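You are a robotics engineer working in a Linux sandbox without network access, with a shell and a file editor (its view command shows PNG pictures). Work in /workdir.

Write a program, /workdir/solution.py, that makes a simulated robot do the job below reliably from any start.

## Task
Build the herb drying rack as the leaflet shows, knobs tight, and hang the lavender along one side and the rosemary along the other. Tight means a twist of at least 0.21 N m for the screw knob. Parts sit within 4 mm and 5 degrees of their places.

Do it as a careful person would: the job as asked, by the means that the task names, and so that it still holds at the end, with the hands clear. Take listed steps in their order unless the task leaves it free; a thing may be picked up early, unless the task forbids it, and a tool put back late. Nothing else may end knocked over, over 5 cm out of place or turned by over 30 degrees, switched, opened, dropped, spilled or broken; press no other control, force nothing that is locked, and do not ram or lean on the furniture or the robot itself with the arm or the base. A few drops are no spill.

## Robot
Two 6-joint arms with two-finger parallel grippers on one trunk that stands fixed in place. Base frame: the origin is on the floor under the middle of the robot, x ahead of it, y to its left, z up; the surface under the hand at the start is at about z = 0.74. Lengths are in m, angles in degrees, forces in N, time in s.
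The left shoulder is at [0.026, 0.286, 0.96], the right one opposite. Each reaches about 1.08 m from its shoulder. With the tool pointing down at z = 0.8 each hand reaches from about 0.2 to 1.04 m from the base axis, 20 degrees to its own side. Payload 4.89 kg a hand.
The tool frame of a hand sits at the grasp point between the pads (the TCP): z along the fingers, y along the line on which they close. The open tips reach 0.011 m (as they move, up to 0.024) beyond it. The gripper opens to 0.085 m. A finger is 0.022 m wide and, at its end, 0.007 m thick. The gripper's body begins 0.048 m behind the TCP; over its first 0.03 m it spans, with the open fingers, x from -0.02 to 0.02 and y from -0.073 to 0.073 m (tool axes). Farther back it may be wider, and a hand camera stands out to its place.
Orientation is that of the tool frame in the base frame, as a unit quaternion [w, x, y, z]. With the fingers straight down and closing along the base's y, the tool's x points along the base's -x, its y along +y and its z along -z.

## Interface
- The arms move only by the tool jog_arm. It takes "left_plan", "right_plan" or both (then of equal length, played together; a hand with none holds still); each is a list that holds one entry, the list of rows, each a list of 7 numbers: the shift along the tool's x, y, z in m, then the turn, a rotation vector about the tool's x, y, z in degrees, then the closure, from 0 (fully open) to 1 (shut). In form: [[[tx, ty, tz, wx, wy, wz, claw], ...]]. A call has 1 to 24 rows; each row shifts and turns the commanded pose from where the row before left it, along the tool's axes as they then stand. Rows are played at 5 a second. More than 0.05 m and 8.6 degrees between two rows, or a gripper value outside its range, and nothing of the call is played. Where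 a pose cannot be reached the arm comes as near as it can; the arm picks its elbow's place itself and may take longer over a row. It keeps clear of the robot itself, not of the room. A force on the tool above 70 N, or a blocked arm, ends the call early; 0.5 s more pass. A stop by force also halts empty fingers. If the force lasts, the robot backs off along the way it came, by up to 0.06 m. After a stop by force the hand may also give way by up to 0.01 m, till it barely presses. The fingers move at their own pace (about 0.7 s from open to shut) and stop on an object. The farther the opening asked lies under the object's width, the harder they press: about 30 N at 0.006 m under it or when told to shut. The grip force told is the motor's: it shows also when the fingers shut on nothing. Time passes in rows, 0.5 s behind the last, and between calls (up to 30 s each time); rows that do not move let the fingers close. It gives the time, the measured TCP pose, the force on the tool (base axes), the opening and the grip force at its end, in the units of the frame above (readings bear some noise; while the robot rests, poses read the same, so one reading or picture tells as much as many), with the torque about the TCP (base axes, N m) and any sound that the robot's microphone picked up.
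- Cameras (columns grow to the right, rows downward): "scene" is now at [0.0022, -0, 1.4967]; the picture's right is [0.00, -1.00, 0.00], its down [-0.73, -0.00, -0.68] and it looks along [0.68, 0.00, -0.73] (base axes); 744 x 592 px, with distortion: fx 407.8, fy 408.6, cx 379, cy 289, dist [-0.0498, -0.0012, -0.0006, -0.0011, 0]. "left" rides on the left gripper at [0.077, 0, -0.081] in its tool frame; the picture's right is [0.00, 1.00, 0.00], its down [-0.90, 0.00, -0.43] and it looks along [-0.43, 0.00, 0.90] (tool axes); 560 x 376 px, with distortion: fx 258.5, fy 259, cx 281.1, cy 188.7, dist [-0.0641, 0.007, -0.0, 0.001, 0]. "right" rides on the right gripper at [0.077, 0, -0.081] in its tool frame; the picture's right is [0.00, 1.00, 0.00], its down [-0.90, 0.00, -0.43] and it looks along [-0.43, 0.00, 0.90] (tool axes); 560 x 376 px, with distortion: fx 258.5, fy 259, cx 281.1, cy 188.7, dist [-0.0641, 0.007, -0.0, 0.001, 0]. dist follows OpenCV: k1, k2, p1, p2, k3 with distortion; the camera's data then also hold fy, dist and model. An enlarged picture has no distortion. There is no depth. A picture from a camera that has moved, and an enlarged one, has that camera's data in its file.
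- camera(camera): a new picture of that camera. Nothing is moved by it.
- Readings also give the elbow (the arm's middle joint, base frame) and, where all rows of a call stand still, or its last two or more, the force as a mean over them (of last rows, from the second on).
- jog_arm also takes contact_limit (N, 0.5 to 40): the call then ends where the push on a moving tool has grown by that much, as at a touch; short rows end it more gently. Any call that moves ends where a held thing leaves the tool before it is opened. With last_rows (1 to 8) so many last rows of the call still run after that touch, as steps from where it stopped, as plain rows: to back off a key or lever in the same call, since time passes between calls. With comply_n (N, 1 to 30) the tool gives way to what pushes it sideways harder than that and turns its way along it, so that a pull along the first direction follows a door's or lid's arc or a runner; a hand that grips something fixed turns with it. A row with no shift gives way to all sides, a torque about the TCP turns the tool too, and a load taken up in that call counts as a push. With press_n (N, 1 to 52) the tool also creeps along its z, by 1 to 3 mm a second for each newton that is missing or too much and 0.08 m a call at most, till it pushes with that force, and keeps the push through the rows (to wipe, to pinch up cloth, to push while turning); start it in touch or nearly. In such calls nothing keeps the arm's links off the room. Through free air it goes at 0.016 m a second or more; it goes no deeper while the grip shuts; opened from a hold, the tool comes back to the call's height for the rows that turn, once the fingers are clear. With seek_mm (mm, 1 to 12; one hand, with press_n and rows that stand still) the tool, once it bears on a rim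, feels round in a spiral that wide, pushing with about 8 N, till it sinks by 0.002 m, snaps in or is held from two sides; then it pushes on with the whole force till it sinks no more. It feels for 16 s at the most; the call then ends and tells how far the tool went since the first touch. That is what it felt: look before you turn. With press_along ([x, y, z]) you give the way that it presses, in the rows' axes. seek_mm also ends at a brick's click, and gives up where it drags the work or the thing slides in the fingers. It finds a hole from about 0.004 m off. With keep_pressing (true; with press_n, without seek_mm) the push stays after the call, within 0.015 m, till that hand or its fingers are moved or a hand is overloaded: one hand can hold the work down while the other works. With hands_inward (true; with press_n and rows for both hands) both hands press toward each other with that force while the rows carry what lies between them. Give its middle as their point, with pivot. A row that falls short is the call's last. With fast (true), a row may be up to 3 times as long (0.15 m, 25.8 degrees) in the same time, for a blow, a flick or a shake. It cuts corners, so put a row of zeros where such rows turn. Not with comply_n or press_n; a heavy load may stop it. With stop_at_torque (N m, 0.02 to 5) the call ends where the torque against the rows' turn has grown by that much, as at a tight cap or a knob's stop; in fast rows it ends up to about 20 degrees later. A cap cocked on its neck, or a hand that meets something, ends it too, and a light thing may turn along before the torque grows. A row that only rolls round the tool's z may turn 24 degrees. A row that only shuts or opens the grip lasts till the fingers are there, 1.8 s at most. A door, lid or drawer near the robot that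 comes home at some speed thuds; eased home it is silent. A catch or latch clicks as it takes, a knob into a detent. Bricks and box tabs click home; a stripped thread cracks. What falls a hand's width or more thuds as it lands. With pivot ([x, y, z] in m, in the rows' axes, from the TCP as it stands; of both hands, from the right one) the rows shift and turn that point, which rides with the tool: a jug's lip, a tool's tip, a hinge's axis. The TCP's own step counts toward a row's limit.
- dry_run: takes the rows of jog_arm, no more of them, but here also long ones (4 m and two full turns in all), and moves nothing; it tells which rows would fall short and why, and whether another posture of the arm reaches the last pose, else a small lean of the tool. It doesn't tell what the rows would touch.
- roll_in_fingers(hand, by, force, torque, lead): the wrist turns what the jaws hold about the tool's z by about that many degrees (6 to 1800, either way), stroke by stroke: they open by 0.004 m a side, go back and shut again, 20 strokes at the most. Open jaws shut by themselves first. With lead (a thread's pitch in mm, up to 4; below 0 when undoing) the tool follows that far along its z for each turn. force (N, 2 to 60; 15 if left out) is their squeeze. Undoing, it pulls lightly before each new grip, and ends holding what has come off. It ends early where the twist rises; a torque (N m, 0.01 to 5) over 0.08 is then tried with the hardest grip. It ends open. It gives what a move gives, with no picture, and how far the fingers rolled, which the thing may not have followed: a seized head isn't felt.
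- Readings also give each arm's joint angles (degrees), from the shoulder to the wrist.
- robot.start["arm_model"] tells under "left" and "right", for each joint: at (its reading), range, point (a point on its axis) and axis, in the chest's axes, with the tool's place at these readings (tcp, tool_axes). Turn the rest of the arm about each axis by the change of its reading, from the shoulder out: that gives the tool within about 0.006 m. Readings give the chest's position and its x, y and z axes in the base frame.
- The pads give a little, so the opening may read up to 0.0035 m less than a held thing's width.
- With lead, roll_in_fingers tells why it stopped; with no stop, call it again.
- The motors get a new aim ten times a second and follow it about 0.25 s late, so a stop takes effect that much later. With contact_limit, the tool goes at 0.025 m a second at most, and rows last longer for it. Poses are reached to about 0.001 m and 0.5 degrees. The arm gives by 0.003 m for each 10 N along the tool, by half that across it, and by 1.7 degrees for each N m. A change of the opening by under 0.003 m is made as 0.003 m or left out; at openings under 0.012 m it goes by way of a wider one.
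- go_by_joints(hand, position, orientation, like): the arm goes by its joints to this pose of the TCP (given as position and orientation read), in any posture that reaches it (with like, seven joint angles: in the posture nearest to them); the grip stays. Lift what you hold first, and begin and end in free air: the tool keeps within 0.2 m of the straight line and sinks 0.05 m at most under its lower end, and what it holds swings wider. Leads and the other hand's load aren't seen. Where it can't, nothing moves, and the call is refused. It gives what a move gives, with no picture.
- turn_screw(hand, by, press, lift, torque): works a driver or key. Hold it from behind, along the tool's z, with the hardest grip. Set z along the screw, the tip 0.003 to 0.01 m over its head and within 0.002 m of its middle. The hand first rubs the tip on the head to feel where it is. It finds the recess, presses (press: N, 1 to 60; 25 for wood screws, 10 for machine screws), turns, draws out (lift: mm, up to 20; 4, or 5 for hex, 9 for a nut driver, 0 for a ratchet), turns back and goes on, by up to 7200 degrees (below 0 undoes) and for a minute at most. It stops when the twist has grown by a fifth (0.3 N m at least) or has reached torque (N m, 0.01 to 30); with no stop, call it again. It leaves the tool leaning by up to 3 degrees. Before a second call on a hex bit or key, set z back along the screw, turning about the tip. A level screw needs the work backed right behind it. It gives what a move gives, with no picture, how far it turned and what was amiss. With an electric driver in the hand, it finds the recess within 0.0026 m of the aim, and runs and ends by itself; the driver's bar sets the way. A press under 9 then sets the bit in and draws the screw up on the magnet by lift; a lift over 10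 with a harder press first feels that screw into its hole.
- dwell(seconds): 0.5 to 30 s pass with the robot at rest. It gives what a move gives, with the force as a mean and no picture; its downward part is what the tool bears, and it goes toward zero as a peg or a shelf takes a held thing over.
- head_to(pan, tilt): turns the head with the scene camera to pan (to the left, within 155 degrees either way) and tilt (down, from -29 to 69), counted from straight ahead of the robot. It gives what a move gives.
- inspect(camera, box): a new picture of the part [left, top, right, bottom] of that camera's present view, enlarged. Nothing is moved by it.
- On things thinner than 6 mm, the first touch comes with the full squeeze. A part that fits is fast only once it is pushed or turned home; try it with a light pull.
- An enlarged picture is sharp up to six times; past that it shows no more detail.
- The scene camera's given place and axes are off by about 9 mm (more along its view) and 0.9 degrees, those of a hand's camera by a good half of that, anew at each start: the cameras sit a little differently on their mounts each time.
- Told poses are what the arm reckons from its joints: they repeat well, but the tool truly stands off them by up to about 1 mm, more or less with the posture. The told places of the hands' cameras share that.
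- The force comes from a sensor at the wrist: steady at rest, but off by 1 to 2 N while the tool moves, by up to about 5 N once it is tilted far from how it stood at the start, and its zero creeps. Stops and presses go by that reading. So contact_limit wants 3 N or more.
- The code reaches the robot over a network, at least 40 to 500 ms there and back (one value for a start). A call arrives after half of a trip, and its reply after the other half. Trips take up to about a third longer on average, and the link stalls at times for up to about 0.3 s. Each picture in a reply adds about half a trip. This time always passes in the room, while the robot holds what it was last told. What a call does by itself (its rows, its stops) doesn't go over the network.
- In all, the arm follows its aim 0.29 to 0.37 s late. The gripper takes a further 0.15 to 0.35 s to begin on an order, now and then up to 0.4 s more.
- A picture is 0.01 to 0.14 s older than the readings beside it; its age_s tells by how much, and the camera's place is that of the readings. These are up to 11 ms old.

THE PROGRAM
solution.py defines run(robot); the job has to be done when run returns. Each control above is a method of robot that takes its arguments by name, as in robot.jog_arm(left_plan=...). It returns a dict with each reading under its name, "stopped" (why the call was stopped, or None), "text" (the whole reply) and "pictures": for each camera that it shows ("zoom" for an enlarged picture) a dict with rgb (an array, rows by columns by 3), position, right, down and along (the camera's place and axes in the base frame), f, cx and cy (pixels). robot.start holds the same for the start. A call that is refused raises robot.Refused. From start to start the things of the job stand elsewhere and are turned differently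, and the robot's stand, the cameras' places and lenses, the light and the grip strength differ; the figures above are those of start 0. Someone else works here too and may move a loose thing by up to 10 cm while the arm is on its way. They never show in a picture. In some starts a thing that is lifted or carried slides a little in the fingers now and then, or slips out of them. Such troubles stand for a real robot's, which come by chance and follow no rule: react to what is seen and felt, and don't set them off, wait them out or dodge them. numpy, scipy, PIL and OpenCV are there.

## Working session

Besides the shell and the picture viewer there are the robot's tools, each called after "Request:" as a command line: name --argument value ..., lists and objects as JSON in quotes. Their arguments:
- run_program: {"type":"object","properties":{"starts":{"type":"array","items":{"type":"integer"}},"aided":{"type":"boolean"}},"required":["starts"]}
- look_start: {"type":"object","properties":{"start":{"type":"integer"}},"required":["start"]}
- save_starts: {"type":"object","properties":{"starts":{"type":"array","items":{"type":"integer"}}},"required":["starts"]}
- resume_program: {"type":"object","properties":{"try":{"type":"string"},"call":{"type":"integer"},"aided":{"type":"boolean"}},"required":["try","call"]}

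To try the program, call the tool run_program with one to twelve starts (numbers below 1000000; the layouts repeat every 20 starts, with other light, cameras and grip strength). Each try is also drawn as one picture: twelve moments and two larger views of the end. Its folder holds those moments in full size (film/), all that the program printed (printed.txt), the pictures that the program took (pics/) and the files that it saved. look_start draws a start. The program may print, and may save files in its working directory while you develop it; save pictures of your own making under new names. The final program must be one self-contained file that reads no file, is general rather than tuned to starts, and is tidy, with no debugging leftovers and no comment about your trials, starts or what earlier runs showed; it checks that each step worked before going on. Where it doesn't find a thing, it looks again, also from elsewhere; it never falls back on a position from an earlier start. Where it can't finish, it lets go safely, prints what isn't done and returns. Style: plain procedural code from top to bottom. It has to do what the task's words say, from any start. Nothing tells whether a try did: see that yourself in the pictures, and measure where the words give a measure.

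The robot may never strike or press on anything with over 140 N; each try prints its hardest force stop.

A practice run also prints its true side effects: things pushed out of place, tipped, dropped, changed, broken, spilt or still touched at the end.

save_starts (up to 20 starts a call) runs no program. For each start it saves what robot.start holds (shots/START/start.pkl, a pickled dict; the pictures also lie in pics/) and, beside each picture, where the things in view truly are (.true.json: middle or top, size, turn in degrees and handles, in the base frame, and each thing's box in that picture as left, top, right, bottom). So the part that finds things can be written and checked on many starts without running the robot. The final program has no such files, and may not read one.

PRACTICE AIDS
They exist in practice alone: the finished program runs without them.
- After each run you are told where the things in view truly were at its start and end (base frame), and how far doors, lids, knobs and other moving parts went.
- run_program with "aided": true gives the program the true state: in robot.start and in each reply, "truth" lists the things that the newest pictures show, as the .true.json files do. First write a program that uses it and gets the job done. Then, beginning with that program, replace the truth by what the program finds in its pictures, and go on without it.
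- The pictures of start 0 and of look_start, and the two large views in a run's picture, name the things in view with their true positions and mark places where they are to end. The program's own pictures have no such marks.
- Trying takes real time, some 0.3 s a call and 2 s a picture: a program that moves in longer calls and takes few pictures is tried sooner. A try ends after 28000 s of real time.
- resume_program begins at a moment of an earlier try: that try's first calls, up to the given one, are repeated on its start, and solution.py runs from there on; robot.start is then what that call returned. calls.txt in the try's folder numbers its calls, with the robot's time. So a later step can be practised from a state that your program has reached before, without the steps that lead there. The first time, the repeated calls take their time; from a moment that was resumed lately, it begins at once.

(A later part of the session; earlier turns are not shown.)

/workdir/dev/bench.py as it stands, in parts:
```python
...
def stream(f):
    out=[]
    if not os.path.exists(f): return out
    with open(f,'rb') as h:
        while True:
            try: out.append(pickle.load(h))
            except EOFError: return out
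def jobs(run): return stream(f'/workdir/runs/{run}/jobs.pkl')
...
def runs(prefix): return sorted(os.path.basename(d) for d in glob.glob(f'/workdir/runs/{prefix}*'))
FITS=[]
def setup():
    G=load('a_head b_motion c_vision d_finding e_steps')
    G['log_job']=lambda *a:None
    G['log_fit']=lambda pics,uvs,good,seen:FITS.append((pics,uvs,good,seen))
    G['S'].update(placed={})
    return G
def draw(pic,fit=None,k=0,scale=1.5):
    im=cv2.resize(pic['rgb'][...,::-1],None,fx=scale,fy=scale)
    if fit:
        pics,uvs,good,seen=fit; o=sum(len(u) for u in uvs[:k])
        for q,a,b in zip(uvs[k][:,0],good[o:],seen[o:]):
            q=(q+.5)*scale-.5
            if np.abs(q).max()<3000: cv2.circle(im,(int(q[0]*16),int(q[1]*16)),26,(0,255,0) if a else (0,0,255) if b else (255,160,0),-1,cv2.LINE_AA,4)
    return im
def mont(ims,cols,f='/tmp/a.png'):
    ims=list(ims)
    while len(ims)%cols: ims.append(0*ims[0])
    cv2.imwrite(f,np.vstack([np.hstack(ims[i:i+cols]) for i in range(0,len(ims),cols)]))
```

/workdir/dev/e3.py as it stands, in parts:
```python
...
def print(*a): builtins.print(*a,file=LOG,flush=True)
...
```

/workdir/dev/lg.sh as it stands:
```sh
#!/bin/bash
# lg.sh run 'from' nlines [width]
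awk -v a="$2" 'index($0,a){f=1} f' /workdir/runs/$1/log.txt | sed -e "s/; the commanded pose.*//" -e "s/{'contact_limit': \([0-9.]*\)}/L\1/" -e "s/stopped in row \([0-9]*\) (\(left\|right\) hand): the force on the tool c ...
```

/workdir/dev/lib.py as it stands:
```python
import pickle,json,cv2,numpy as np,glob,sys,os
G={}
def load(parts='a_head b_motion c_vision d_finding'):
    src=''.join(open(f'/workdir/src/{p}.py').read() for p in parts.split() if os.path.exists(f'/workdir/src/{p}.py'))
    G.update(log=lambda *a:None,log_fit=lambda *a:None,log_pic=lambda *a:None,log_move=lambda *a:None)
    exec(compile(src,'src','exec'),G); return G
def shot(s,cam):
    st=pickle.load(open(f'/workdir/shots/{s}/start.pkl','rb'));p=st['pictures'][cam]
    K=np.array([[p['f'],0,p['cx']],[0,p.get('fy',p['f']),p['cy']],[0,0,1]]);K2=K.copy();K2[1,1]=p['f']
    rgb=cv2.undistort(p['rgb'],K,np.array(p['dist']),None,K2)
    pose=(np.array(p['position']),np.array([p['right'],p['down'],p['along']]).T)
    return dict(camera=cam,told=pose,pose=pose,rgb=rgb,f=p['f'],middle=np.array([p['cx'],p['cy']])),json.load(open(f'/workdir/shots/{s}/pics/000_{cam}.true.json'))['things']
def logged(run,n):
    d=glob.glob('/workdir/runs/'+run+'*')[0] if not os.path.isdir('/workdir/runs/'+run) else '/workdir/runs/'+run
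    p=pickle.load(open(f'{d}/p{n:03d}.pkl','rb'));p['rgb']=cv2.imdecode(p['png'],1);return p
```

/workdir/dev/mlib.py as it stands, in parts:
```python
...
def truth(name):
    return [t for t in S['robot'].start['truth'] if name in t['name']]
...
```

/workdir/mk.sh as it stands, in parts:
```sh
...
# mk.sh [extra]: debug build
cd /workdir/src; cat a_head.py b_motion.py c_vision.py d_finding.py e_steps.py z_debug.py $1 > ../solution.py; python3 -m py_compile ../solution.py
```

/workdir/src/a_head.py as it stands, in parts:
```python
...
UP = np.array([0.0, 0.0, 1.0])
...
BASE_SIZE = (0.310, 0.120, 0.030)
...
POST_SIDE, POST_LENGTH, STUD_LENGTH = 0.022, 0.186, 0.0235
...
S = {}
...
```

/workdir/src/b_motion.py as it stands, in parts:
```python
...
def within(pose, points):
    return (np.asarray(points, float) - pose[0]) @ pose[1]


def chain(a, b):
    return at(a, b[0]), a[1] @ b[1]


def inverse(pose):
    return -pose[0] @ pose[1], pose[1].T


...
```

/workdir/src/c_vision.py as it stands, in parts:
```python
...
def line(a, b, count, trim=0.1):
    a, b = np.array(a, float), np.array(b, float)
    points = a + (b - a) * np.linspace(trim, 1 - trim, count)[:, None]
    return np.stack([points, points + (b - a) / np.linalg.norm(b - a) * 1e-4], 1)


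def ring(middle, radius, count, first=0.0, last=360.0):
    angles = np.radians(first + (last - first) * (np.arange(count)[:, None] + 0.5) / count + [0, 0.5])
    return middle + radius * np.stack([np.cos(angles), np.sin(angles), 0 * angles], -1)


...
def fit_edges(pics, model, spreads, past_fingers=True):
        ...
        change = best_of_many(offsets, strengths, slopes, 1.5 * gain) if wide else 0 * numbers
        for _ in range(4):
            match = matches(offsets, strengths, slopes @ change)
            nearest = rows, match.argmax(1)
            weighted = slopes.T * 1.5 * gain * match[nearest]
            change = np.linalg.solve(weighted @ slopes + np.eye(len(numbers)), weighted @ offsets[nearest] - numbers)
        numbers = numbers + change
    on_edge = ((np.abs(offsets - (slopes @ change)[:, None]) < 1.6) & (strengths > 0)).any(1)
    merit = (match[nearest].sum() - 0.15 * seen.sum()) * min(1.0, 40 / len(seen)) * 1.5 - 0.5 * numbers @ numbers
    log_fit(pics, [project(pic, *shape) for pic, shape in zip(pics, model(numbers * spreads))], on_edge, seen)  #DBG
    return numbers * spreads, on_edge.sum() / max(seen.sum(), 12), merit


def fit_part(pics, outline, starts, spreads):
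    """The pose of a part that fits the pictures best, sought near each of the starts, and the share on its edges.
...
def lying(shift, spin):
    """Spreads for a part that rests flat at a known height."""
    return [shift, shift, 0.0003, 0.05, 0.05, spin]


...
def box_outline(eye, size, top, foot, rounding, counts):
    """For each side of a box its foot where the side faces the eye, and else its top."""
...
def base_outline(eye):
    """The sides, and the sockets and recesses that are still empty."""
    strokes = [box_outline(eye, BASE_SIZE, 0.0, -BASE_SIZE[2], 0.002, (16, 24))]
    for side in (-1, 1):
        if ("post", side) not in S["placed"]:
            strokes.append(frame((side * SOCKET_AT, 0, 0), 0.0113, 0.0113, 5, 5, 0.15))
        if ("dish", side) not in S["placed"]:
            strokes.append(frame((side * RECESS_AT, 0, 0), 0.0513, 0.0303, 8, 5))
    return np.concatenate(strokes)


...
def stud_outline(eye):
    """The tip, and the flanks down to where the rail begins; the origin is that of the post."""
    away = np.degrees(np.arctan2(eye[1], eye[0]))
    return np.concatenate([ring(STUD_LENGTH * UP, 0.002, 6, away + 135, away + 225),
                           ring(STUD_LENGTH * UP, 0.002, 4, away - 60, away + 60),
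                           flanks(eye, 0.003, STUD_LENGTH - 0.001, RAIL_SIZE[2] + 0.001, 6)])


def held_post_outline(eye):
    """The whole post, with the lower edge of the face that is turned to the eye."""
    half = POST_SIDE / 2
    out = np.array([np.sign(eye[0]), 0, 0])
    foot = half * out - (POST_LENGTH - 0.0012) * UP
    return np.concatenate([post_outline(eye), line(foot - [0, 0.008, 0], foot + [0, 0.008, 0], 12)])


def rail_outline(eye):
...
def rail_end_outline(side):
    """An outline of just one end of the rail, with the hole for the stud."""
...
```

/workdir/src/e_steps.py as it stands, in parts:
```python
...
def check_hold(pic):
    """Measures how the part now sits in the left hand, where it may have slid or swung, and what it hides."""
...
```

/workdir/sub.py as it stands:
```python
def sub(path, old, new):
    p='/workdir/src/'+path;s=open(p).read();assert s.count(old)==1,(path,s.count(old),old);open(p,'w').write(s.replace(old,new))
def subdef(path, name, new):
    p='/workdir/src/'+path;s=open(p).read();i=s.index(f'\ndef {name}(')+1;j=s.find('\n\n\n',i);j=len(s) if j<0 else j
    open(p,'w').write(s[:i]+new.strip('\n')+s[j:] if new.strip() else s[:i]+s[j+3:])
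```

View /tmp/a.png

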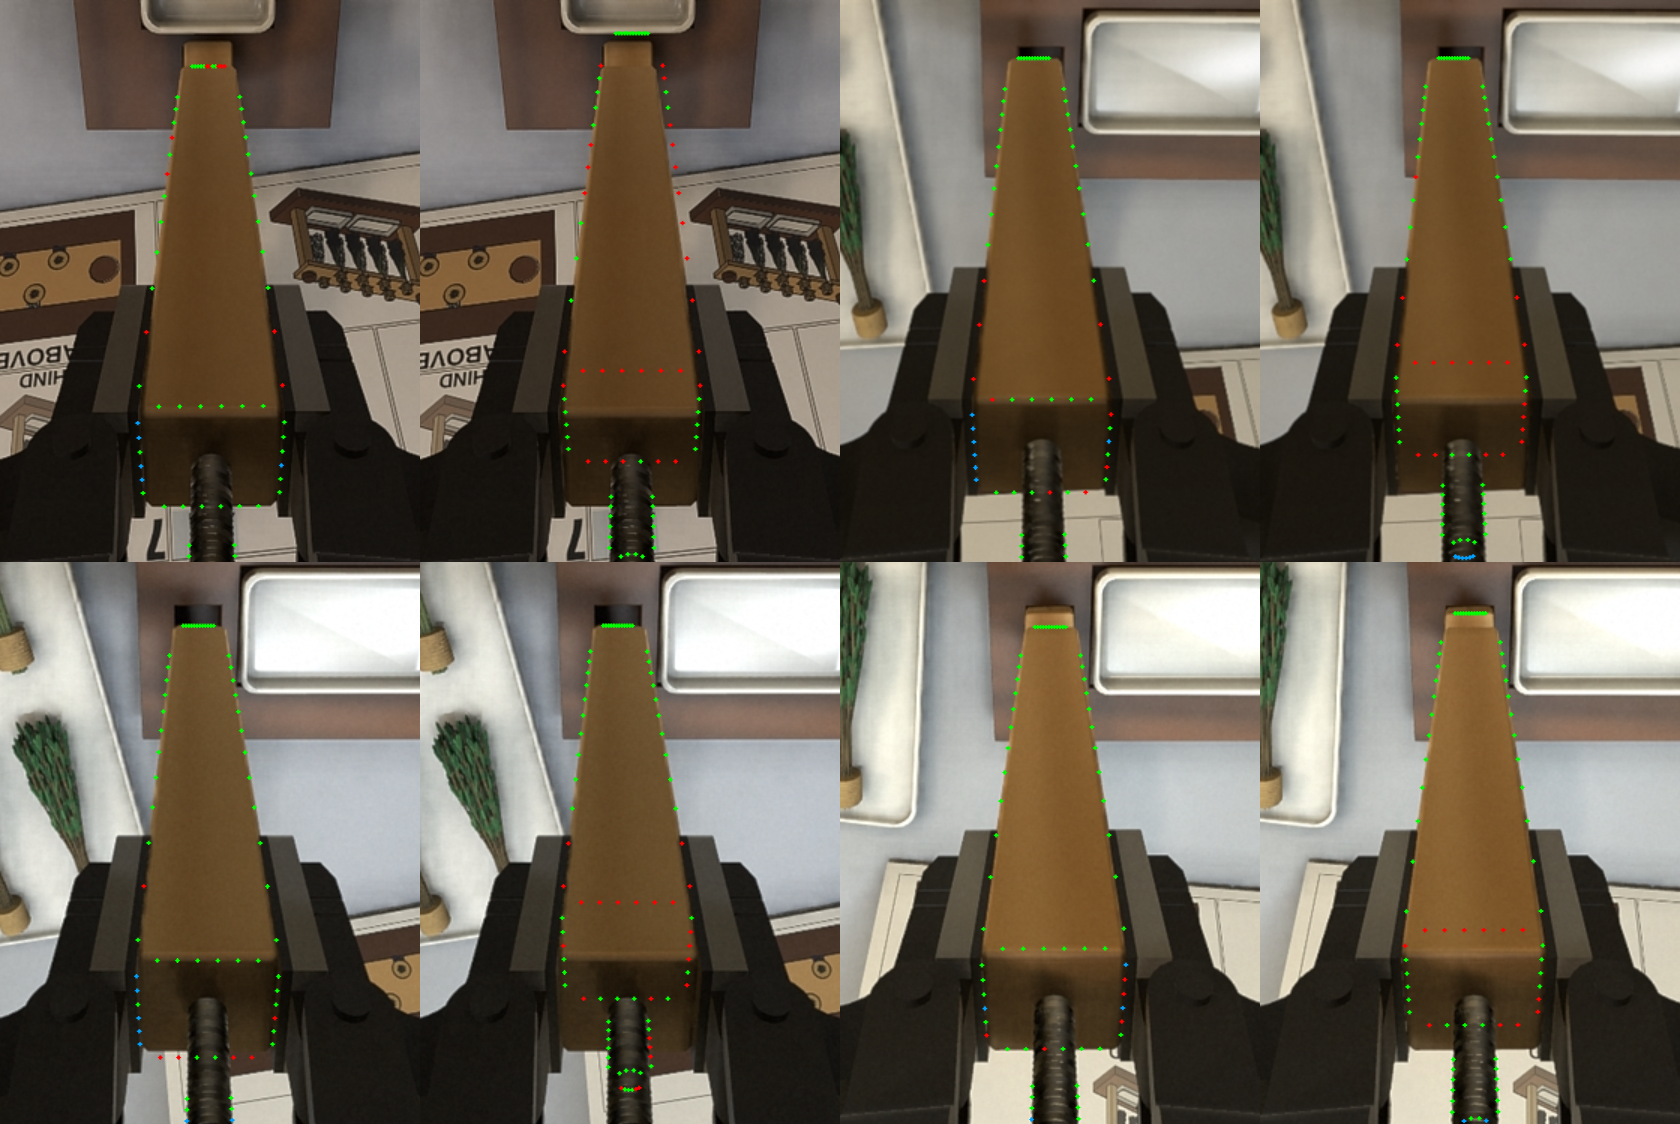

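```bash
cd /workdir; python3 - <<'E'
from sub import *
sub('c_vision.py','match[nearest].sum() - 0.15 * seen.sum()','match[nearest].sum() - 0.3 * seen.sum()')
subdef('c_vision.py','held_post_outline','''def held_post_outline(eye):
    """What the hand's camera, on the post's -x side, sees of it between and below the fingers."""
    half = POST_SIDE / 2 - 0.0002
    strokes = [line((x, -0.009, z), (x, 0.009, z), 12, 0) for x, z in (
        (half, -0.0003), (-half, -0.0003), (-half, 0.0012 - POST_LENGTH))]
    strokes += [line((-half, y, -0.045), (-half, y, 0.01 - POST_LENGTH), 10, 0) for y in (-half, half)]
    return np.concatenate(strokes + [stud_outline(eye), ring(STUD_LENGTH * UP, 0.002, 8)])
''')
E
cd dev; python3 t13.py 014 post | cut -c1-90
cat > t15.py <<'E'
from bench import *
G=setup(); globals().update({k:v for k,v in G.items() if not k.startswith('__')})
np.set_printoptions(suppress=True,linewidth=200)
ims=[]
for a in sys.argv[1:]:
    s,n=a.split(':');r=f'014_start{s}' if '_' not in s else s;n=int(n)
    j,k=[j for j in jobs(r) if j['pics']==[n]][:2]
    pic=logged(r,n); taken=chain(inverse(pic['tool']),j['starts'][0])
    S['held']={'left':dict(kind=j['kind'],taken=taken,pose=taken)}; S['placed']=j['placed']
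    check_hold(pic)
    ol=G[k['name']] if k['name']!='outline' else rail_end_outline(k['side'])
    for sp in (lying(0.0005,0.1),k['spreads']):
        p,s=fit_part([pic],ol,k['starts'],sp); ims.append(draw(pic,FITS[-1])); print(a,s,(1e3*within(k['starts'][0],p[0])).round(1))
mont(ims,2)
E
python3 t15.py 41:26 49:23
```

```text
41  21 post d=[ 1.6 -0.2 -1.1] [ 0.1  0.3 -0. ] err=[ 2.2  0.7 -0.7] 0.9s | base d=[0.3 0.
41  26 post d=[ 0.9 -0.  -0.1] [ 0.2  0.1 -0. ] err=[ 1.4  1.1 -1.4] 0.8s | base d=[ 5.4 -
41  27 post d=[ 1.3 -0.  -0.4] [ 0.1  0.3 -0.1] err=[ 1.7  0.7 -1.5] 0.8s | base d=[ 5.  -
41  28 post d=[ 1.2  0.  -0.2] [ 0.1  0.2 -0. ] err=[ 1.5  0.4 -0.7] 0.8s | base d=[4.8 0.
42  17 post d=[ 1.1 -0.2 -0.8] [-0.   0.4 -0. ] err=[ 0.7 -1.  -1.2] 0.8s | base d=[-0.  -
42  22 post d=[ 1.2 -0.2 -0.8] [-0.1  0.6  0. ] err=[ 0.7 -0.4 -0.7] 0.8s | base d=[ 0.  -
42  23 post d=[ 1.8 -0.2 -2.5] [-0.2  0.8 -0. ] err=[ 1.5 -0.8 -2.6] 0.7s | base d=[-0.3 -
44  18 post d=[ 0.7 -0.   0. ] [-0.1  0.5 -0. ] err=[ 1.4 -0.1 -1. ] 0.7s | base d=[0.4 0.
44  22 post d=[ 1.3 -0.1 -1.1] [-0.1  0.6  0. ] err=[ 1.9 -0.  -1.1] 0.7s | base d=[0.4 0.
46  18 post d=[ 1.6 -0.1 -0.8] [-0.1  0.6 -0. ] err=[ 1.6 -0.2 -2.4] 0.7s | base d=[-0.2  
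46  24 post d=[ 1.4 -0.1 -0.3] [0.1 0.5 0. ] err=[ 1.3 -0.5 -1.4] 0.8s | base d=[-0.4  0.3
47  18 post d=[ 0.8 -0.3 -0.6] [ 0.   0.  -0.1] err=[-0.2 -0.7 -2.2] 0.8s | base d=[0.2 0.
47  22 post d=[ 1.  -0.1 -0.4] [-0.2 -0.  -0. ] err=[-0.8 -0.5 -2.3] 0.8s | base d=[ 0.1 -
48  18 post d=[ 1.8 -0.1  0.6] [-0.2  0.5 -0. ] err=[ 1.3 -1.1 -0.4] 0.8s | base d=[ 0.3 -
48  25 post d=[ 2.2 -0.1  0.1] [-0.2  2.5 -0. ] err=[ 0.1 -0.9  0.1] 0.7s | base d=[0.3 0.
48  26 post d=[1.9 0.1 0.4] [ 0.4  6.7 -0. ] err=[-5.2  1.1  0.8] 0.7s | base d=[ 0.1 -0.1
49  18 post d=[ 1.3 -0.   0.6] [ 0.   0.6 -0. ] err=[ 0.4 -1.  -1. ] 0.7s | base d=[ 0.4  
49  22 post d=[ 0.6 -0.1 -0.1] [ 0.1  0.4 -0. ] err=[ 1.  -1.  -1.1] 0.7s | base d=[0.2 0.
49  23 post d=[ 0.9 -0.1 -0.2] [ 0.   0.5 -0. ] err=[ 1.5 -0.4 -0.6] 0.8s | base d=[5.3 0.
49  24 post d=[ 0.7 -0.1 -0.1] [ 0.   0.6 -0. ] err=[ 0.3 -0.6 -1. ] 0.8s | base d=[5.1 0.
50  20 post d=[ 0.5 -0.1  0.9] [-0.3  0.1 -0. ] err=[-0.3 -0.2 -0.5] 0.8s | base d=[-0.   
50  25 post d=[ 1.3 -0.1  1.1] [-0.2  0.8 -0. ] err=[ 0.8 -0.4 -0.7] 0.8s | base d=[ 0.1  
50  26 post d=[ 0.9 -0.   0.7] [-0.2  0.5  0.1] err=[ 1.1 -0.2 -1.1] 0.7s | base d=[-0.1  
51  17 post d=[ 0.8  0.1 -0.1] [-0.1  0.3 -0. ] err=[ 0.4 -0.3  0.1] 0.7s | base d=[-0.2  
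51  22 post d=[ 1.3 -0.1 -1.1] [ 0.1  1.9 -0. ] err=[-2.   0.5  0.3] 0.7s | base d=[ 0.1  
51  23 post d=[ 0.1 -0.1 -1.2] [-0.  -0.  -0.1] err=[-1.1 -0.3 -0.5] 0.7s | base d=[-0.   
52  17 post d=[0.8 0.2 1.4] [ 0.1  0.6 -0. ] err=[ 1.7  0.9 -1.6] 0.7s | base d=[ 0.2  0.3
52  18 post d=[1.2 0.1 1.3] [ 0.2  0.6 -0. ] err=[ 1.9  0.2 -1.7] 0.8s | base d=[-0.  -0.1
52  23 post d=[-1.6 -0.  -0.5] [-0.   1.6 -0. ] err=[-3.8  0.6  0.9] 0.8s | base d=[ 0.3 -
53  18 post d=[1.1 0.  0.4] [-0.1  0.4 -0. ] err=[0.6 0.9 0. ] 0.7s | base d=[-0.1  0.3 -0
53  23 post d=[ 1.2 -0.1  1.1] [-0.1  4.5 -0. ] err=[-4.4 -0.4 -0.8] 0.8s | base d=[-0.1  
53  24 post d=[0.1 0.  1.2] [0.3 0.2 0. ] err=[ 0.2  1.3 -1.3] 0.7s | base d=[-0.1  0.2 -0
41:26 0.7619047619047619 [ 0.1 -0.1  0.2]
41:26 0.9459459459459459 [ 5.4 -0.1  0.2]
49:23 0.8571428571428571 [0.5 0.8 0.2]
49:23 0.8409090909090909 [5.3 0.9 0.2]
```

View /tmp/a.png

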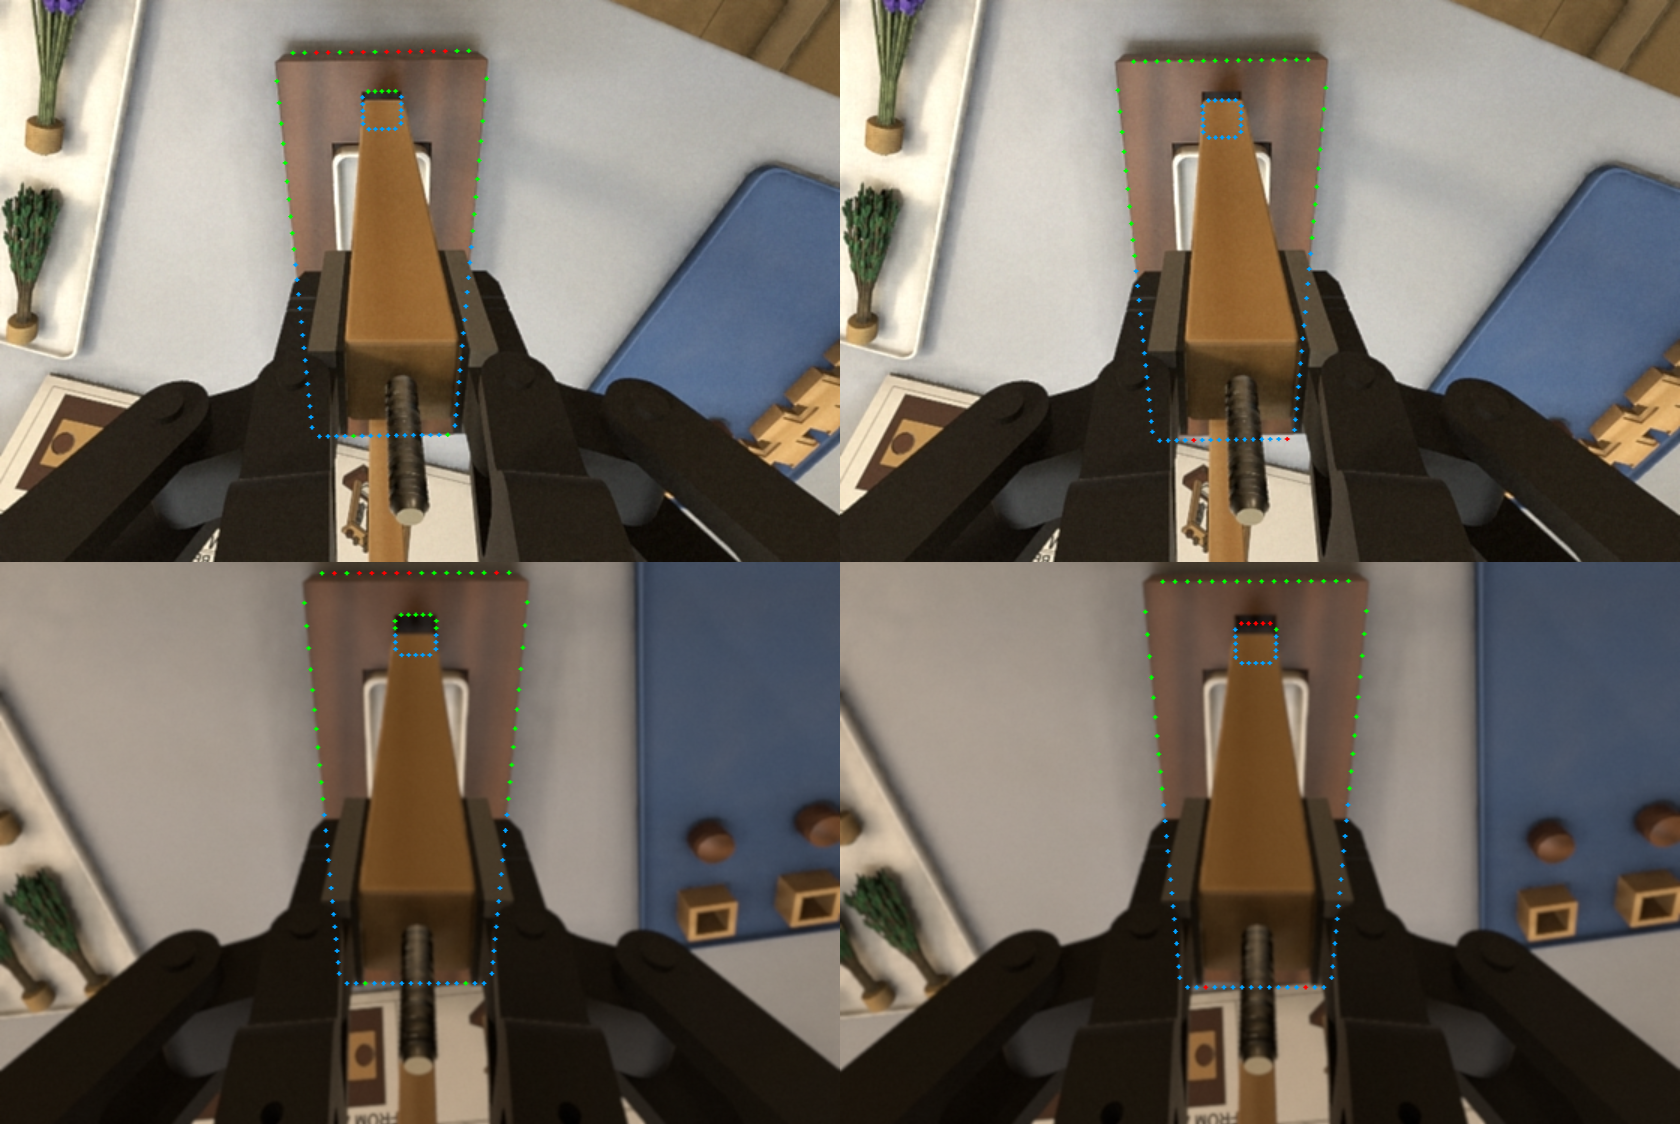

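```bash
cd /workdir; python3 - <<'E'
from sub import *
sub('c_vision.py','''    strokes = [box_outline(eye, BASE_SIZE, 0.0, -BASE_SIZE[2], 0.002, (16, 24))]
''','''    strokes = [box_outline(eye, BASE_SIZE, 0.0, foot, 0.002, (9, 13)) for foot in (0.0, -BASE_SIZE[2])]
''')
E
cd dev; python3 t13.py 014 post | cut -c1-8,70-150 | awk '{printf "%s\n",$0}' | sed 's/.*| base//' | paste - - ; cd ..; dev/lg.sh 014_start43 '== dish' 48 170
```

```text
 d=[0.3 0.4 0.1] err=[ 1.2  1.5 -1. ]	 d=[ 0.4 -0.1  0.2] err=[ 1.5  1.  -0.9]
 d=[ 0.5 -0.1  0.1] err=[ 1.5  1.  -0.9]	 d=[0.3 0.1 0.2] err=[ 1.3  1.1 -0.8]
 d=[-0.  -0.9 -0.2] err=[-1.6  0.1 -1.5]	 d=[-0.  -0.7 -0. ] err=[-1.5  0.  -1.3]
 d=[-0.3 -0.5  0.1] err=[-1.2  0.2 -1.2]	 d=[0.4 0.1 0.1] err=[ 0.6  0.3 -1.1]
 d=[0.5 0.2 0.2] err=[ 0.7  0.4 -1. ]	 d=[-0.2  0.7 -0. ] err=[-0.3 -0.4 -1.8]
 d=[-0.4  0.3  0. ] err=[-0.7 -0.2 -1.7]	 d=[ 0.2 -0.   0.1] err=[-0.2 -0.4 -2. ]
 d=[ 0.1 -0.   0.1] err=[-0.2 -0.3 -2. ]	 d=[ 0.3 -0.2  0. ] err=[ 0.2 -0.8 -0.1]
 d=[0.3 0.2 0.1] err=[ 0.2 -0.5 -0. ]	 d=[ 0.1 -0.1  0.1] err=[ 0.  -0.8 -0. ]
 d=[ 0.4  0.  -0. ] err=[ 0.7 -0.8 -1.1]	 d=[0.4 0.6 0.1] err=[ 0.7 -0.2 -1. ]
 d=[0.7 0.9 0.2] err=[ 1.1  0.  -0.9]	 d=[0.4 0.5 0.2] err=[ 0.7 -0.3 -0.9]
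 d=[-0.   0.8 -0.2] err=[ 0.2 -0.1 -1.4]	 d=[ 0.1  0.9 -0.3] err=[ 0.2 -0.3 -1.5]
 d=[-0.1  0.9  0. ] err=[ 0.3 -0.1 -1.2]	 d=[-0.2  0.4  0. ] err=[0.1 0.6 0.1]
 d=[ 0.1  0.  -0.1] err=[-0.3  0.3  0. ]	 d=[0.  0.3 0.1] err=[-0.1  0.3  0.2]
 d=[ 0.2  0.3 -0.3] err=[-0.  -0.4 -1.6]	 d=[-0.  -0.1  0. ] err=[-0.5 -0.1 -1.3]
 d=[ 0.2 -0.1 -0. ] err=[-0.4 -0.4 -1.4]	53  18 p base d=[-0.1  0.3  0. ] err=[-0.2  1.2 -0.5]
 d=[-0.  0.  0.] err=[-0.5  1.1 -0.5]	53  24 p base d=[-0.1  0.2 -0.1] err=[-0.3  1.2 -0.6]
== dish 1 0 26.1
 t=45 l p=[503.2 412.1 841.9] z=[0.2 0.1] yaw=-89.9 F=[-0.2, -0.1, 0.4] w=39.9 g=0 
pic 7 left f=231
spot dish [[0.957, 0.505, 0.457, 90.0], [0.937, 0.598, 0.457, 90.0], [0.233, 0.41, 0.422, 12.0], [0.195, 0.408, 0.482, 12.0], [0.082, 0.595, 0.415, 90.0], [0.054, 0.493, 
FIT [7] dish sup=1.00 m=44 at=[506.5 457.7 761.3] yaw=-89.7 d=[-0.2 1.5 -0.1] [0. 0. 0.3] err=[ 0.5 -0.3 -0.7] tilt=0
 t=47 l p=[506.5 457.5 796.5] z=[ 0.1 -0. ] yaw=-89.9 F=[0.1, 0.0, 0.5] w=67.3 g=0 
pic 8 left f=380
FIT [7, 8] dish sup=0.56 m=19 at=[506.5 457.7 761.4] yaw=-89.8 d=[-0. -0. 0.1] [ 0. -0. -0.] err=[-19.5 22.7 -0.6] tilt=0
 t=50 l p=[506.6 457.4 768.8] z=[ 0.1 -0. ] yaw=-89.9 F=[-1.5, 0.4, 1.8] w=67.3 g=0 L4.0 
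 t=52 l p=[508.1 457.6 772.1] z=[0.3 0.1] yaw=-89.5 F=[-0.4, -0.6, 8.3] w=2.6 g=31 
 t=54 l p=[508.1 457.7 771.9] z=[0.3 0.1] yaw=-89.5 F=[-0.4, 0.0, 0.2] w=66.7 g=0 
 t=55 l p=[506.9 457.4 797. ] z=[-0. -0.1] yaw=-89.5 F=[0.1, 0.2, -0.4] w=66.7 g=0 
TROUBLE the fingers did not shut on the dish
== dish 1 1 55.3
 t=57 l p=[506.7 417.4 841.1] z=[-0. 0.] yaw=-90.0 F=[-0.1, -0.3, 0.5] w=66.7 g=0 
pic 9 left f=231
spot dish [[0.554, 0.607, 0.458, 90.0], [0.124, 0.534, 0.438, 90.0], [0.232, 0.414, 0.41, 18.0], [0.196, 0.437, 0.478, 120.0], [0.077, 0.574, 0.403, 174.0], [0.139, 0.609
FIT [9] dish sup=1.00 m=42 at=[603.1 458.2 761.4] yaw=-89.5 d=[-0.5 -3.4 0.1] [0.1 0. 0.5] err=[ 1.1 0.2 -0.6] tilt=0
 t=60 l p=[602.8 417.7 840.6] z=[ 0.1 -0. ] yaw=-89.5 F=[0.6, -0.7, 0.3] w=66.7 g=0 
pic 10 left f=231
spot dish [[0.751, 0.606, 0.456, 90.0], [0.233, 0.533, 0.438, 90.0], [0.107, 0.668, 0.391, 60.0], [0.157, 0.628, 0.361, 0.0], [0.073, 0.578, 0.383, 84.0], [0.136, 0.698, 
FIT [10] dish sup=1.00 m=43 at=[602.7 457.8 761.6] yaw=-89.5 d=[-2.1 -2.9 0.2] [-0. 0.1 0.5] err=[ 0.7 -0.2 -0.4] tilt=0
 t=62 l p=[602.2 438. 796.9] z=[0.1 0.1] yaw=-89.5 F=[-0.1, -0.2, 0.8] w=66.7 g=0 
pic 11 left f=339
FIT [10, 11] dish sup=1.00 m=36 at=[602.9 458. 761.7] yaw=-89.5 d=[-0.2 0.2 0.1] [ 0. -0. 0.] err=[ 0.9 -0. -0.3] tilt=0
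 t=64 l p=[603.3 438.2 779.5] z=[-0.1 0.3] yaw=-89.5 F=[0.3, 0.1, 1.5] w=66.7 g=0 L4.0 ['TOUCH6
 t=66 l p=[602.8 438.3 796.9] z=[ 0.1 -0.2] yaw=-89.5 F=[0.0, -0.7, 0.2] w=66.7 g=0 
TROUBLE the fingers met something on their way to the dish
== dish 1 2 65.6
 t=67 l p=[602.6 417.5 841.2] z=[-0. 0.2] yaw=-89.5 F=[0.5, 0.0, -0.2] w=66.7 g=0 
pic 12 left f=231
spot dish [[0.716, 0.605, 0.455, 90.0], [0.215, 0.533, 0.438, 90.0], [0.109, 0.67, 0.39, 60.0], [0.153, 0.63, 0.36, 0.0], [0.075, 0.545, 0.378, 156.0], [0.136, 0.698, 0.3
FIT [12] dish sup=1.00 m=44 at=[602.7 457.8 761.5] yaw=-89.5 d=[-2.5 -2.5 0.2] [-0. 0.1 0.5] err=[ 0.7 -0.2 -0.5] tilt=0
 t=69 l p=[602.4 477.2 796.5] z=[-0. 0.1] yaw=-89.5 F=[0.4, -0.2, 0.8] w=66.7 g=0 
pic 13 left f=409
FIT [12, 13] dish sup=1.00 m=35 at=[603.1 457.8 761.5] yaw=-89.4 d=[-0. 0.3 -0.1] [ 0.1 -0.1 0.1] err=[ 1.1 -0.2 -0.5] tilt=0
 t=71 l p=[602.6 477.3 778.9] z=[-0.2 0.1] yaw=-89.6 F=[-0.2, -0.3, 2.5] w=66.7 g=0 L4.0 ['TOUCH7
 t=72 l p=[602.3 478.3 797. ] z=[ 0.5 -0.2] yaw=-89.5 F=[-0.3, -0.1, -0.1] w=66.7 g=0 
TROUBLE the fingers met something on their way to the dish
== dish 1 3 72.5
 t=74 l p=[603.6 417.4 841.9] z=[-0.2 0.1] yaw=-89.4 F=[-0.1, 0.0, 0.2] w=66.7 g=0 
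pic 14 left f=231
spot dish [[0.717, 0.605, 0.455, 90.0], [0.217, 0.533, 0.438, 90.0], [0.108, 0.673, 0.39, 60.0], [0.158, 0.63, 0.363, 0.0], [0.076, 0.58, 0.385, 78.0], [0.135, 0.698, 0.3
FIT [14] dish sup=1.00 m=43 at=[602.6 457.8 761.5] yaw=-89.5 d=[-2.6 -2.6 0.1] [-0. 0.1 0.5] err=[ 0.6 -0.2 -0.5] tilt=0
 t=76 l p=[603. 457.5 797. ] z=[-0.2 0.1] yaw=-89.5 F=[0.1, -0.5, 0.1] w=66.7 g=0 
pic 15 left f=381
FIT [14, 15] dish sup=1.00 m=38 at=[602.8 457.9 761.4] yaw=-89.5 d=[-0.1 0.2 -0.1] [0. 0. 0.1] err=[ 0.8 -0.1 -0.6] tilt=0
 t=78 l p=[602.8 458.2 778.7] z=[-0.3 0.1] yaw=-89.5 F=[0.0, -0.1, 1.9] w=66.7 g=1 L4.0 ['TOUCH7
```

```bash
cd /workdir; python3 dev/ov.py /workdir/runs/014_start43 3 7 8 9 10 11 12
```

```text
(no output)
```

View /tmp/a.png

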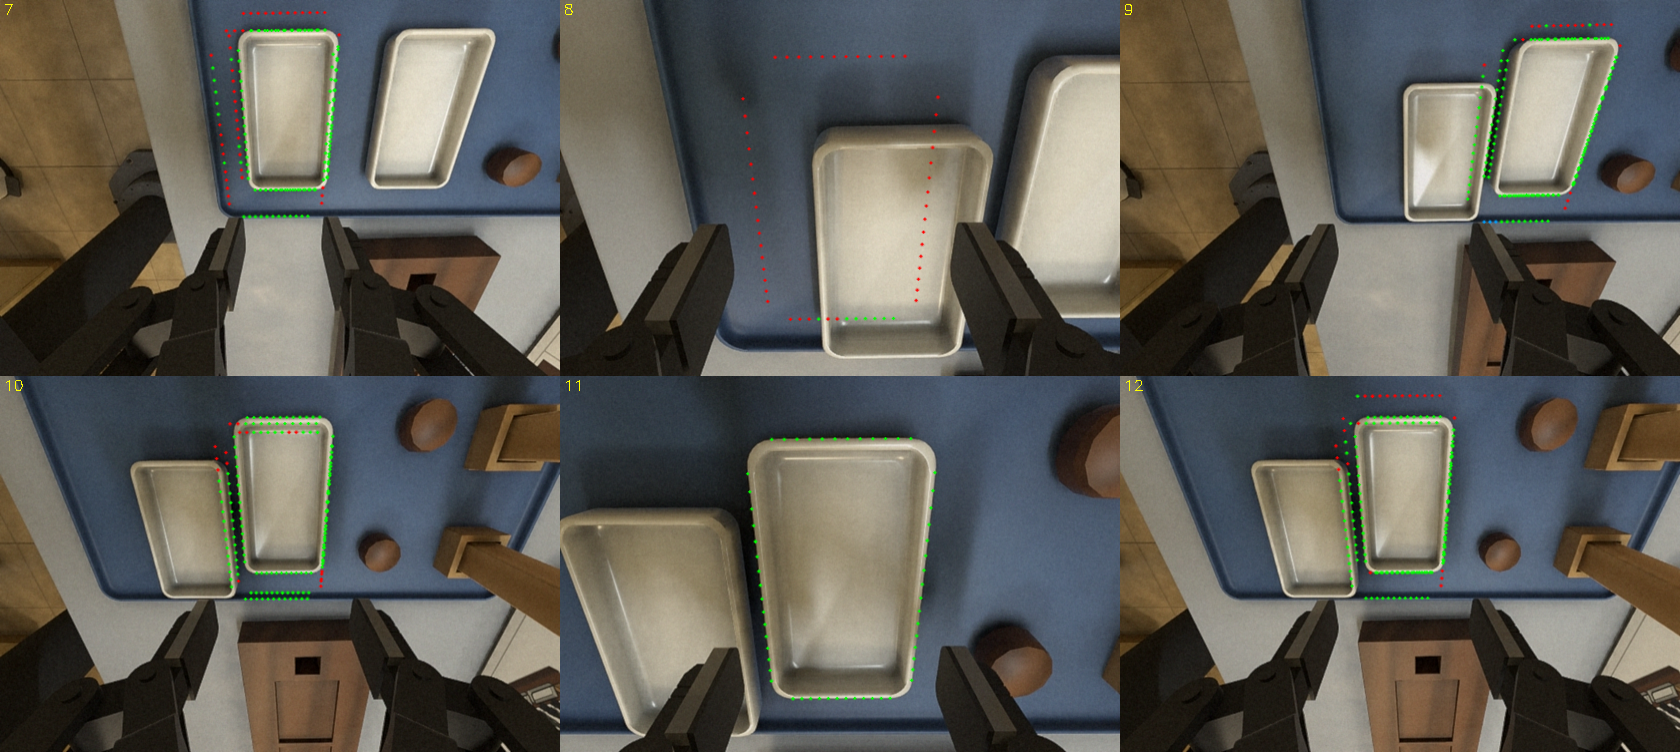

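```bash
cd /workdir/dev; cat > t16.py <<'E'
from bench import *
np.set_printoptions(suppress=True,linewidth=200)
for r in runs(sys.argv[1]):
    last={};first={}
    for n,t,things in stream(f'/workdir/runs/{r}/truth.pkl'):
        for th in things:
            if 'centre' not in th: continue
            c=np.array(th['centre']);k=th['name']
            if k in last and k not in first:
                d=c-last[k]
                if np.linalg.norm(d)>0.004:
                    first[k]=1
                    if abs(d[2])<0.004: print(r,n,t,k,(d*1e3).round(0),(c*1e3).round(0))
            last[k]=c
E
python3 t16.py 014; python3 - <<'E'
from bench import *
T=stream('/workdir/runs/014_start49/truth.pkl')
print([ (t['name'],t.get('centre'),t.get('size')) for t in T[0][2]])
E
cd ..; grep -n -E "^==|TROUBLE|FAILED" runs/014_start49/log.txt | tail -32 | head -12
```

```text
014_start41 1 2.9 rack post [  1. -75.   0.] [745. 349. 848.]
014_start41 1 2.9 bud dish [90.  1.  0.] [598. 383. 753.]
014_start41 1 2.9 lavender bunch [ -3. -55.   0.] [ 529. -206.  756.]
014_start41 1 2.9 rosemary bunch [ -2. -56.   0.] [ 699. -214.  756.]
014_start41 1 2.9 screw knob [  9. -70.   0.] [693. 360. 754.]
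014_start42 1 3.2 rack post [ -1. -75.   0.] [690. 282. 848.]
014_start42 1 3.2 bud dish [90. -2.  0.] [544. 321. 753.]
014_start42 1 3.2 lavender bunch [ -2. -56.   0.] [ 485. -255.  756.]
014_start42 1 3.2 rosemary bunch [ -2. -56.   0.] [ 655. -261.  756.]
014_start42 1 3.2 screw knob [-18. -79.   0.] [615. 292. 754.]
014_start43 1 4.0 rack post [  0. -75.   0.] [743. 422. 848.]
014_start43 1 4.0 bud dish [90.  0.  0.] [596. 458. 753.]
014_start43 1 4.0 lavender bunch [ -2. -56.   0.] [ 529. -102.  756.]
014_start43 1 4.0 rosemary bunch [ -2. -56.   0.] [ 699. -107.  756.]
014_start43 1 4.0 screw knob [-14. -82.   0.] [675. 422. 754.]
014_start44 1 3.3 rack post [  1. -75.   0.] [799. 208. 848.]
014_start44 1 3.3 bud dish [90.  1.  0.] [652. 242. 753.]
014_start44 1 3.3 lavender bunch [ -4. -56.   0.] [ 582. -307.  756.]
014_start44 1 3.3 rosemary bunch [ -4. -56.   0.] [ 751. -318.  756.]
014_start44 1 3.3 screw knob [ -5. -81.   0.] [751. 210. 754.]
014_start44 7 62.3 herb rack base [  0. 119.   0.] [665.  31. 755.]
014_start46 1 3.4 rack post [  0. -75.   0.] [841. 287. 848.]
014_start46 1 3.4 bud dish [90.  1.  0.] [694. 322. 753.]
014_start46 1 3.4 lavender bunch [ -1. -56.   0.] [ 633. -275.  756.]
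014_start46 1 3.4 rosemary bunch [ -1. -56.   0.] [ 803. -279.  756.]
014_start46 1 3.4 screw knob [  6. -69.   0.] [773. 287. 754.]
014_start46 7 63.6 herb rack base [-109.   19.    0.] [704.  50. 755.]
014_start47 1 3.2 rack post [  0. -75.   0.] [747. 304. 848.]
014_start47 1 3.2 bud dish [86. 12.  0.] [596. 353. 753.]
014_start47 1 3.2 lavender bunch [  1. -56.   0.] [ 523. -206.  756.]
014_start47 1 3.2 rosemary bunch [  1. -56.   0.] [ 693. -204.  756.]
014_start47 1 3.2 screw knob [  0. -63.   0.] [694. 285. 754.]
014_start48 1 3.4 rack post [  7. -75.   0.] [796. 219. 848.]
014_start48 1 3.4 bud dish [90. 10.  0.] [647. 240. 753.]
014_start48 1 3.4 lavender bunch [ -2. -56.   0.] [ 582. -325.  756.]
014_start48 1 3.4 rosemary bunch [ -2. -56.   0.] [ 752. -330.  756.]
014_start48 1 3.4 screw knob [  8. -75.   0.] [729. 212. 754.]
014_start48 7 68.8 herb rack base [-1. 98.  0.] [668.  38. 755.]
014_start49 1 3.3 rack post [  4. -75.   0.] [746. 243. 848.]
014_start49 1 3.3 bud dish [90.  5.  0.] [597. 272. 753.]
014_start49 1 3.3 lavender bunch [  0. -56.   0.] [ 532. -312.  756.]
014_start49 1 3.3 rosemary bunch [  0. -56.   0.] [ 702. -312.  756.]
014_start49 1 3.3 screw knob [  4. -75.   0.] [678. 240. 754.]
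014_start50 1 3.5 rack post [  0. -75.   0.] [899. 366. 848.]
014_start50 1 3.5 bud dish [90.  0.  0.] [752. 401. 753.]
014_start50 1 3.5 lavender bunch [  0. -56.   0.] [ 682. -162.  756.]
014_start50 1 3.5 rosemary bunch [  0. -56.   0.] [ 852. -162.  756.]
014_start50 1 3.5 screw knob [ 10. -43.   0.] [831. 366. 754.]
014_start50 8 66.4 herb rack base [-59.   0.   0.] [764. 141. 755.]
014_start51 1 3.4 rack post [  0. -75.   0.] [743. 372. 848.]
014_start51 1 3.4 bud dish [90.  0.  0.] [596. 408. 753.]
014_start51 1 3.4 lavender bunch [  0. -56.   0.] [ 535. -147.  756.]
014_start51 1 3.4 rosemary bunch [  0. -56.   0.] [ 705. -148.  756.]
014_start51 1 3.4 screw knob [-15. -86.   0.] [660. 361. 754.]
014_start52 1 2.8 rack post [ -1. -75.   0.] [793. 268. 848.]
014_start52 1 2.8 bud dish [90. -2.  0.] [646. 306. 753.]
014_start52 1 2.8 lavender bunch [  0. -56.   0.] [ 582. -262.  756.]
014_start52 1 2.8 rosemary bunch [  0. -56.   0.] [ 752. -262.  756.]
014_start52 1 2.8 screw knob [ -1. -46.   0.] [725. 298. 754.]
014_start53 1 2.8 rack post [  0. -75.   0.] [845. 305. 848.]
014_start53 1 2.8 bud dish [90. -1.  0.] [698. 343. 753.]
014_start53 1 2.8 lavender bunch [ -2. -56.   0.] [ 625. -201.  756.]
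014_start53 1 2.8 rosemary bunch [ -2. -56.   0.] [ 795. -206.  756.]
014_start53 1 2.8 screw knob [ -8. -56.   0.] [777. 306. 754.]
[('herb rack base', [0.618, 0.036, 0.755], [0.31, 0.12, 0.03]), ('rack post', [0.742, 0.318, 0.848], [0.022, 0.022, 0.209]), ('bud dish', [0.507, 0.267, 0.753], [0.1, 0.058, 0.018]), ('rack post', [0.746, 0.243, 0.848], [0.022, 0.022, 0.209]), ('bud dish', [0.597, 0.272, 0.753], [0.1, 0.058, 0.018]), ('slotted rail', [0.614, 0.385, 0.75], [0.284, 0.058, 0.012]), ('lavender bunch', [0.532, -0.256, 0.756], [0.032, 0.032, 0.145]), ('lavender bunch', [0.532, -0.312, 0.756], [0.032, 0.032, 0.145]), ('lavender bunch', [0.532, -0.368, 0.756], [0.032, 0.032, 0.145]), ('lavender bunch', [0.532, -0.424, 0.756], [0.032, 0.032, 0.145]), ('rosemary bunch', [0.702, -0.256, 0.756], [0.032, 0.032, 0.145]), ('rosemary bunch', [0.702, -0.312, 0.756], [0.032, 0.032, 0.145]), ('rosemary bunch', [0.702, -0.368, 0.756], [0.032, 0.032, 0.145]), ('rosemary bunch', [0.702, -0.424, 0.756], [0.032, 0.032, 0.145]), ('screw knob', [0.674, 0.315, 0.754], [0.028, 0.028, 0.021]), ('screw knob', [0.678, 0.24, 0.754], [0.028, 0.028, 0.021])]
58:== dish -1 0 70.2
82:== post 1 0 98.1
107:== post -1 0 124.2
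209:TROUBLE the post does not go into its seat
210:== post -1 1 210.0
232:== rail 0 0 227.6
256:== knob -1 0 257.5
287:== knob 1 0 457.0
321:== lavender (-1, -0.0615) 0 661.2
366:== lavender (-1, -0.0135) 0 715.0
409:== lavender (-1, 0.0345) 0 768.4
438:TROUBLE the lavender does not go into its slot
```

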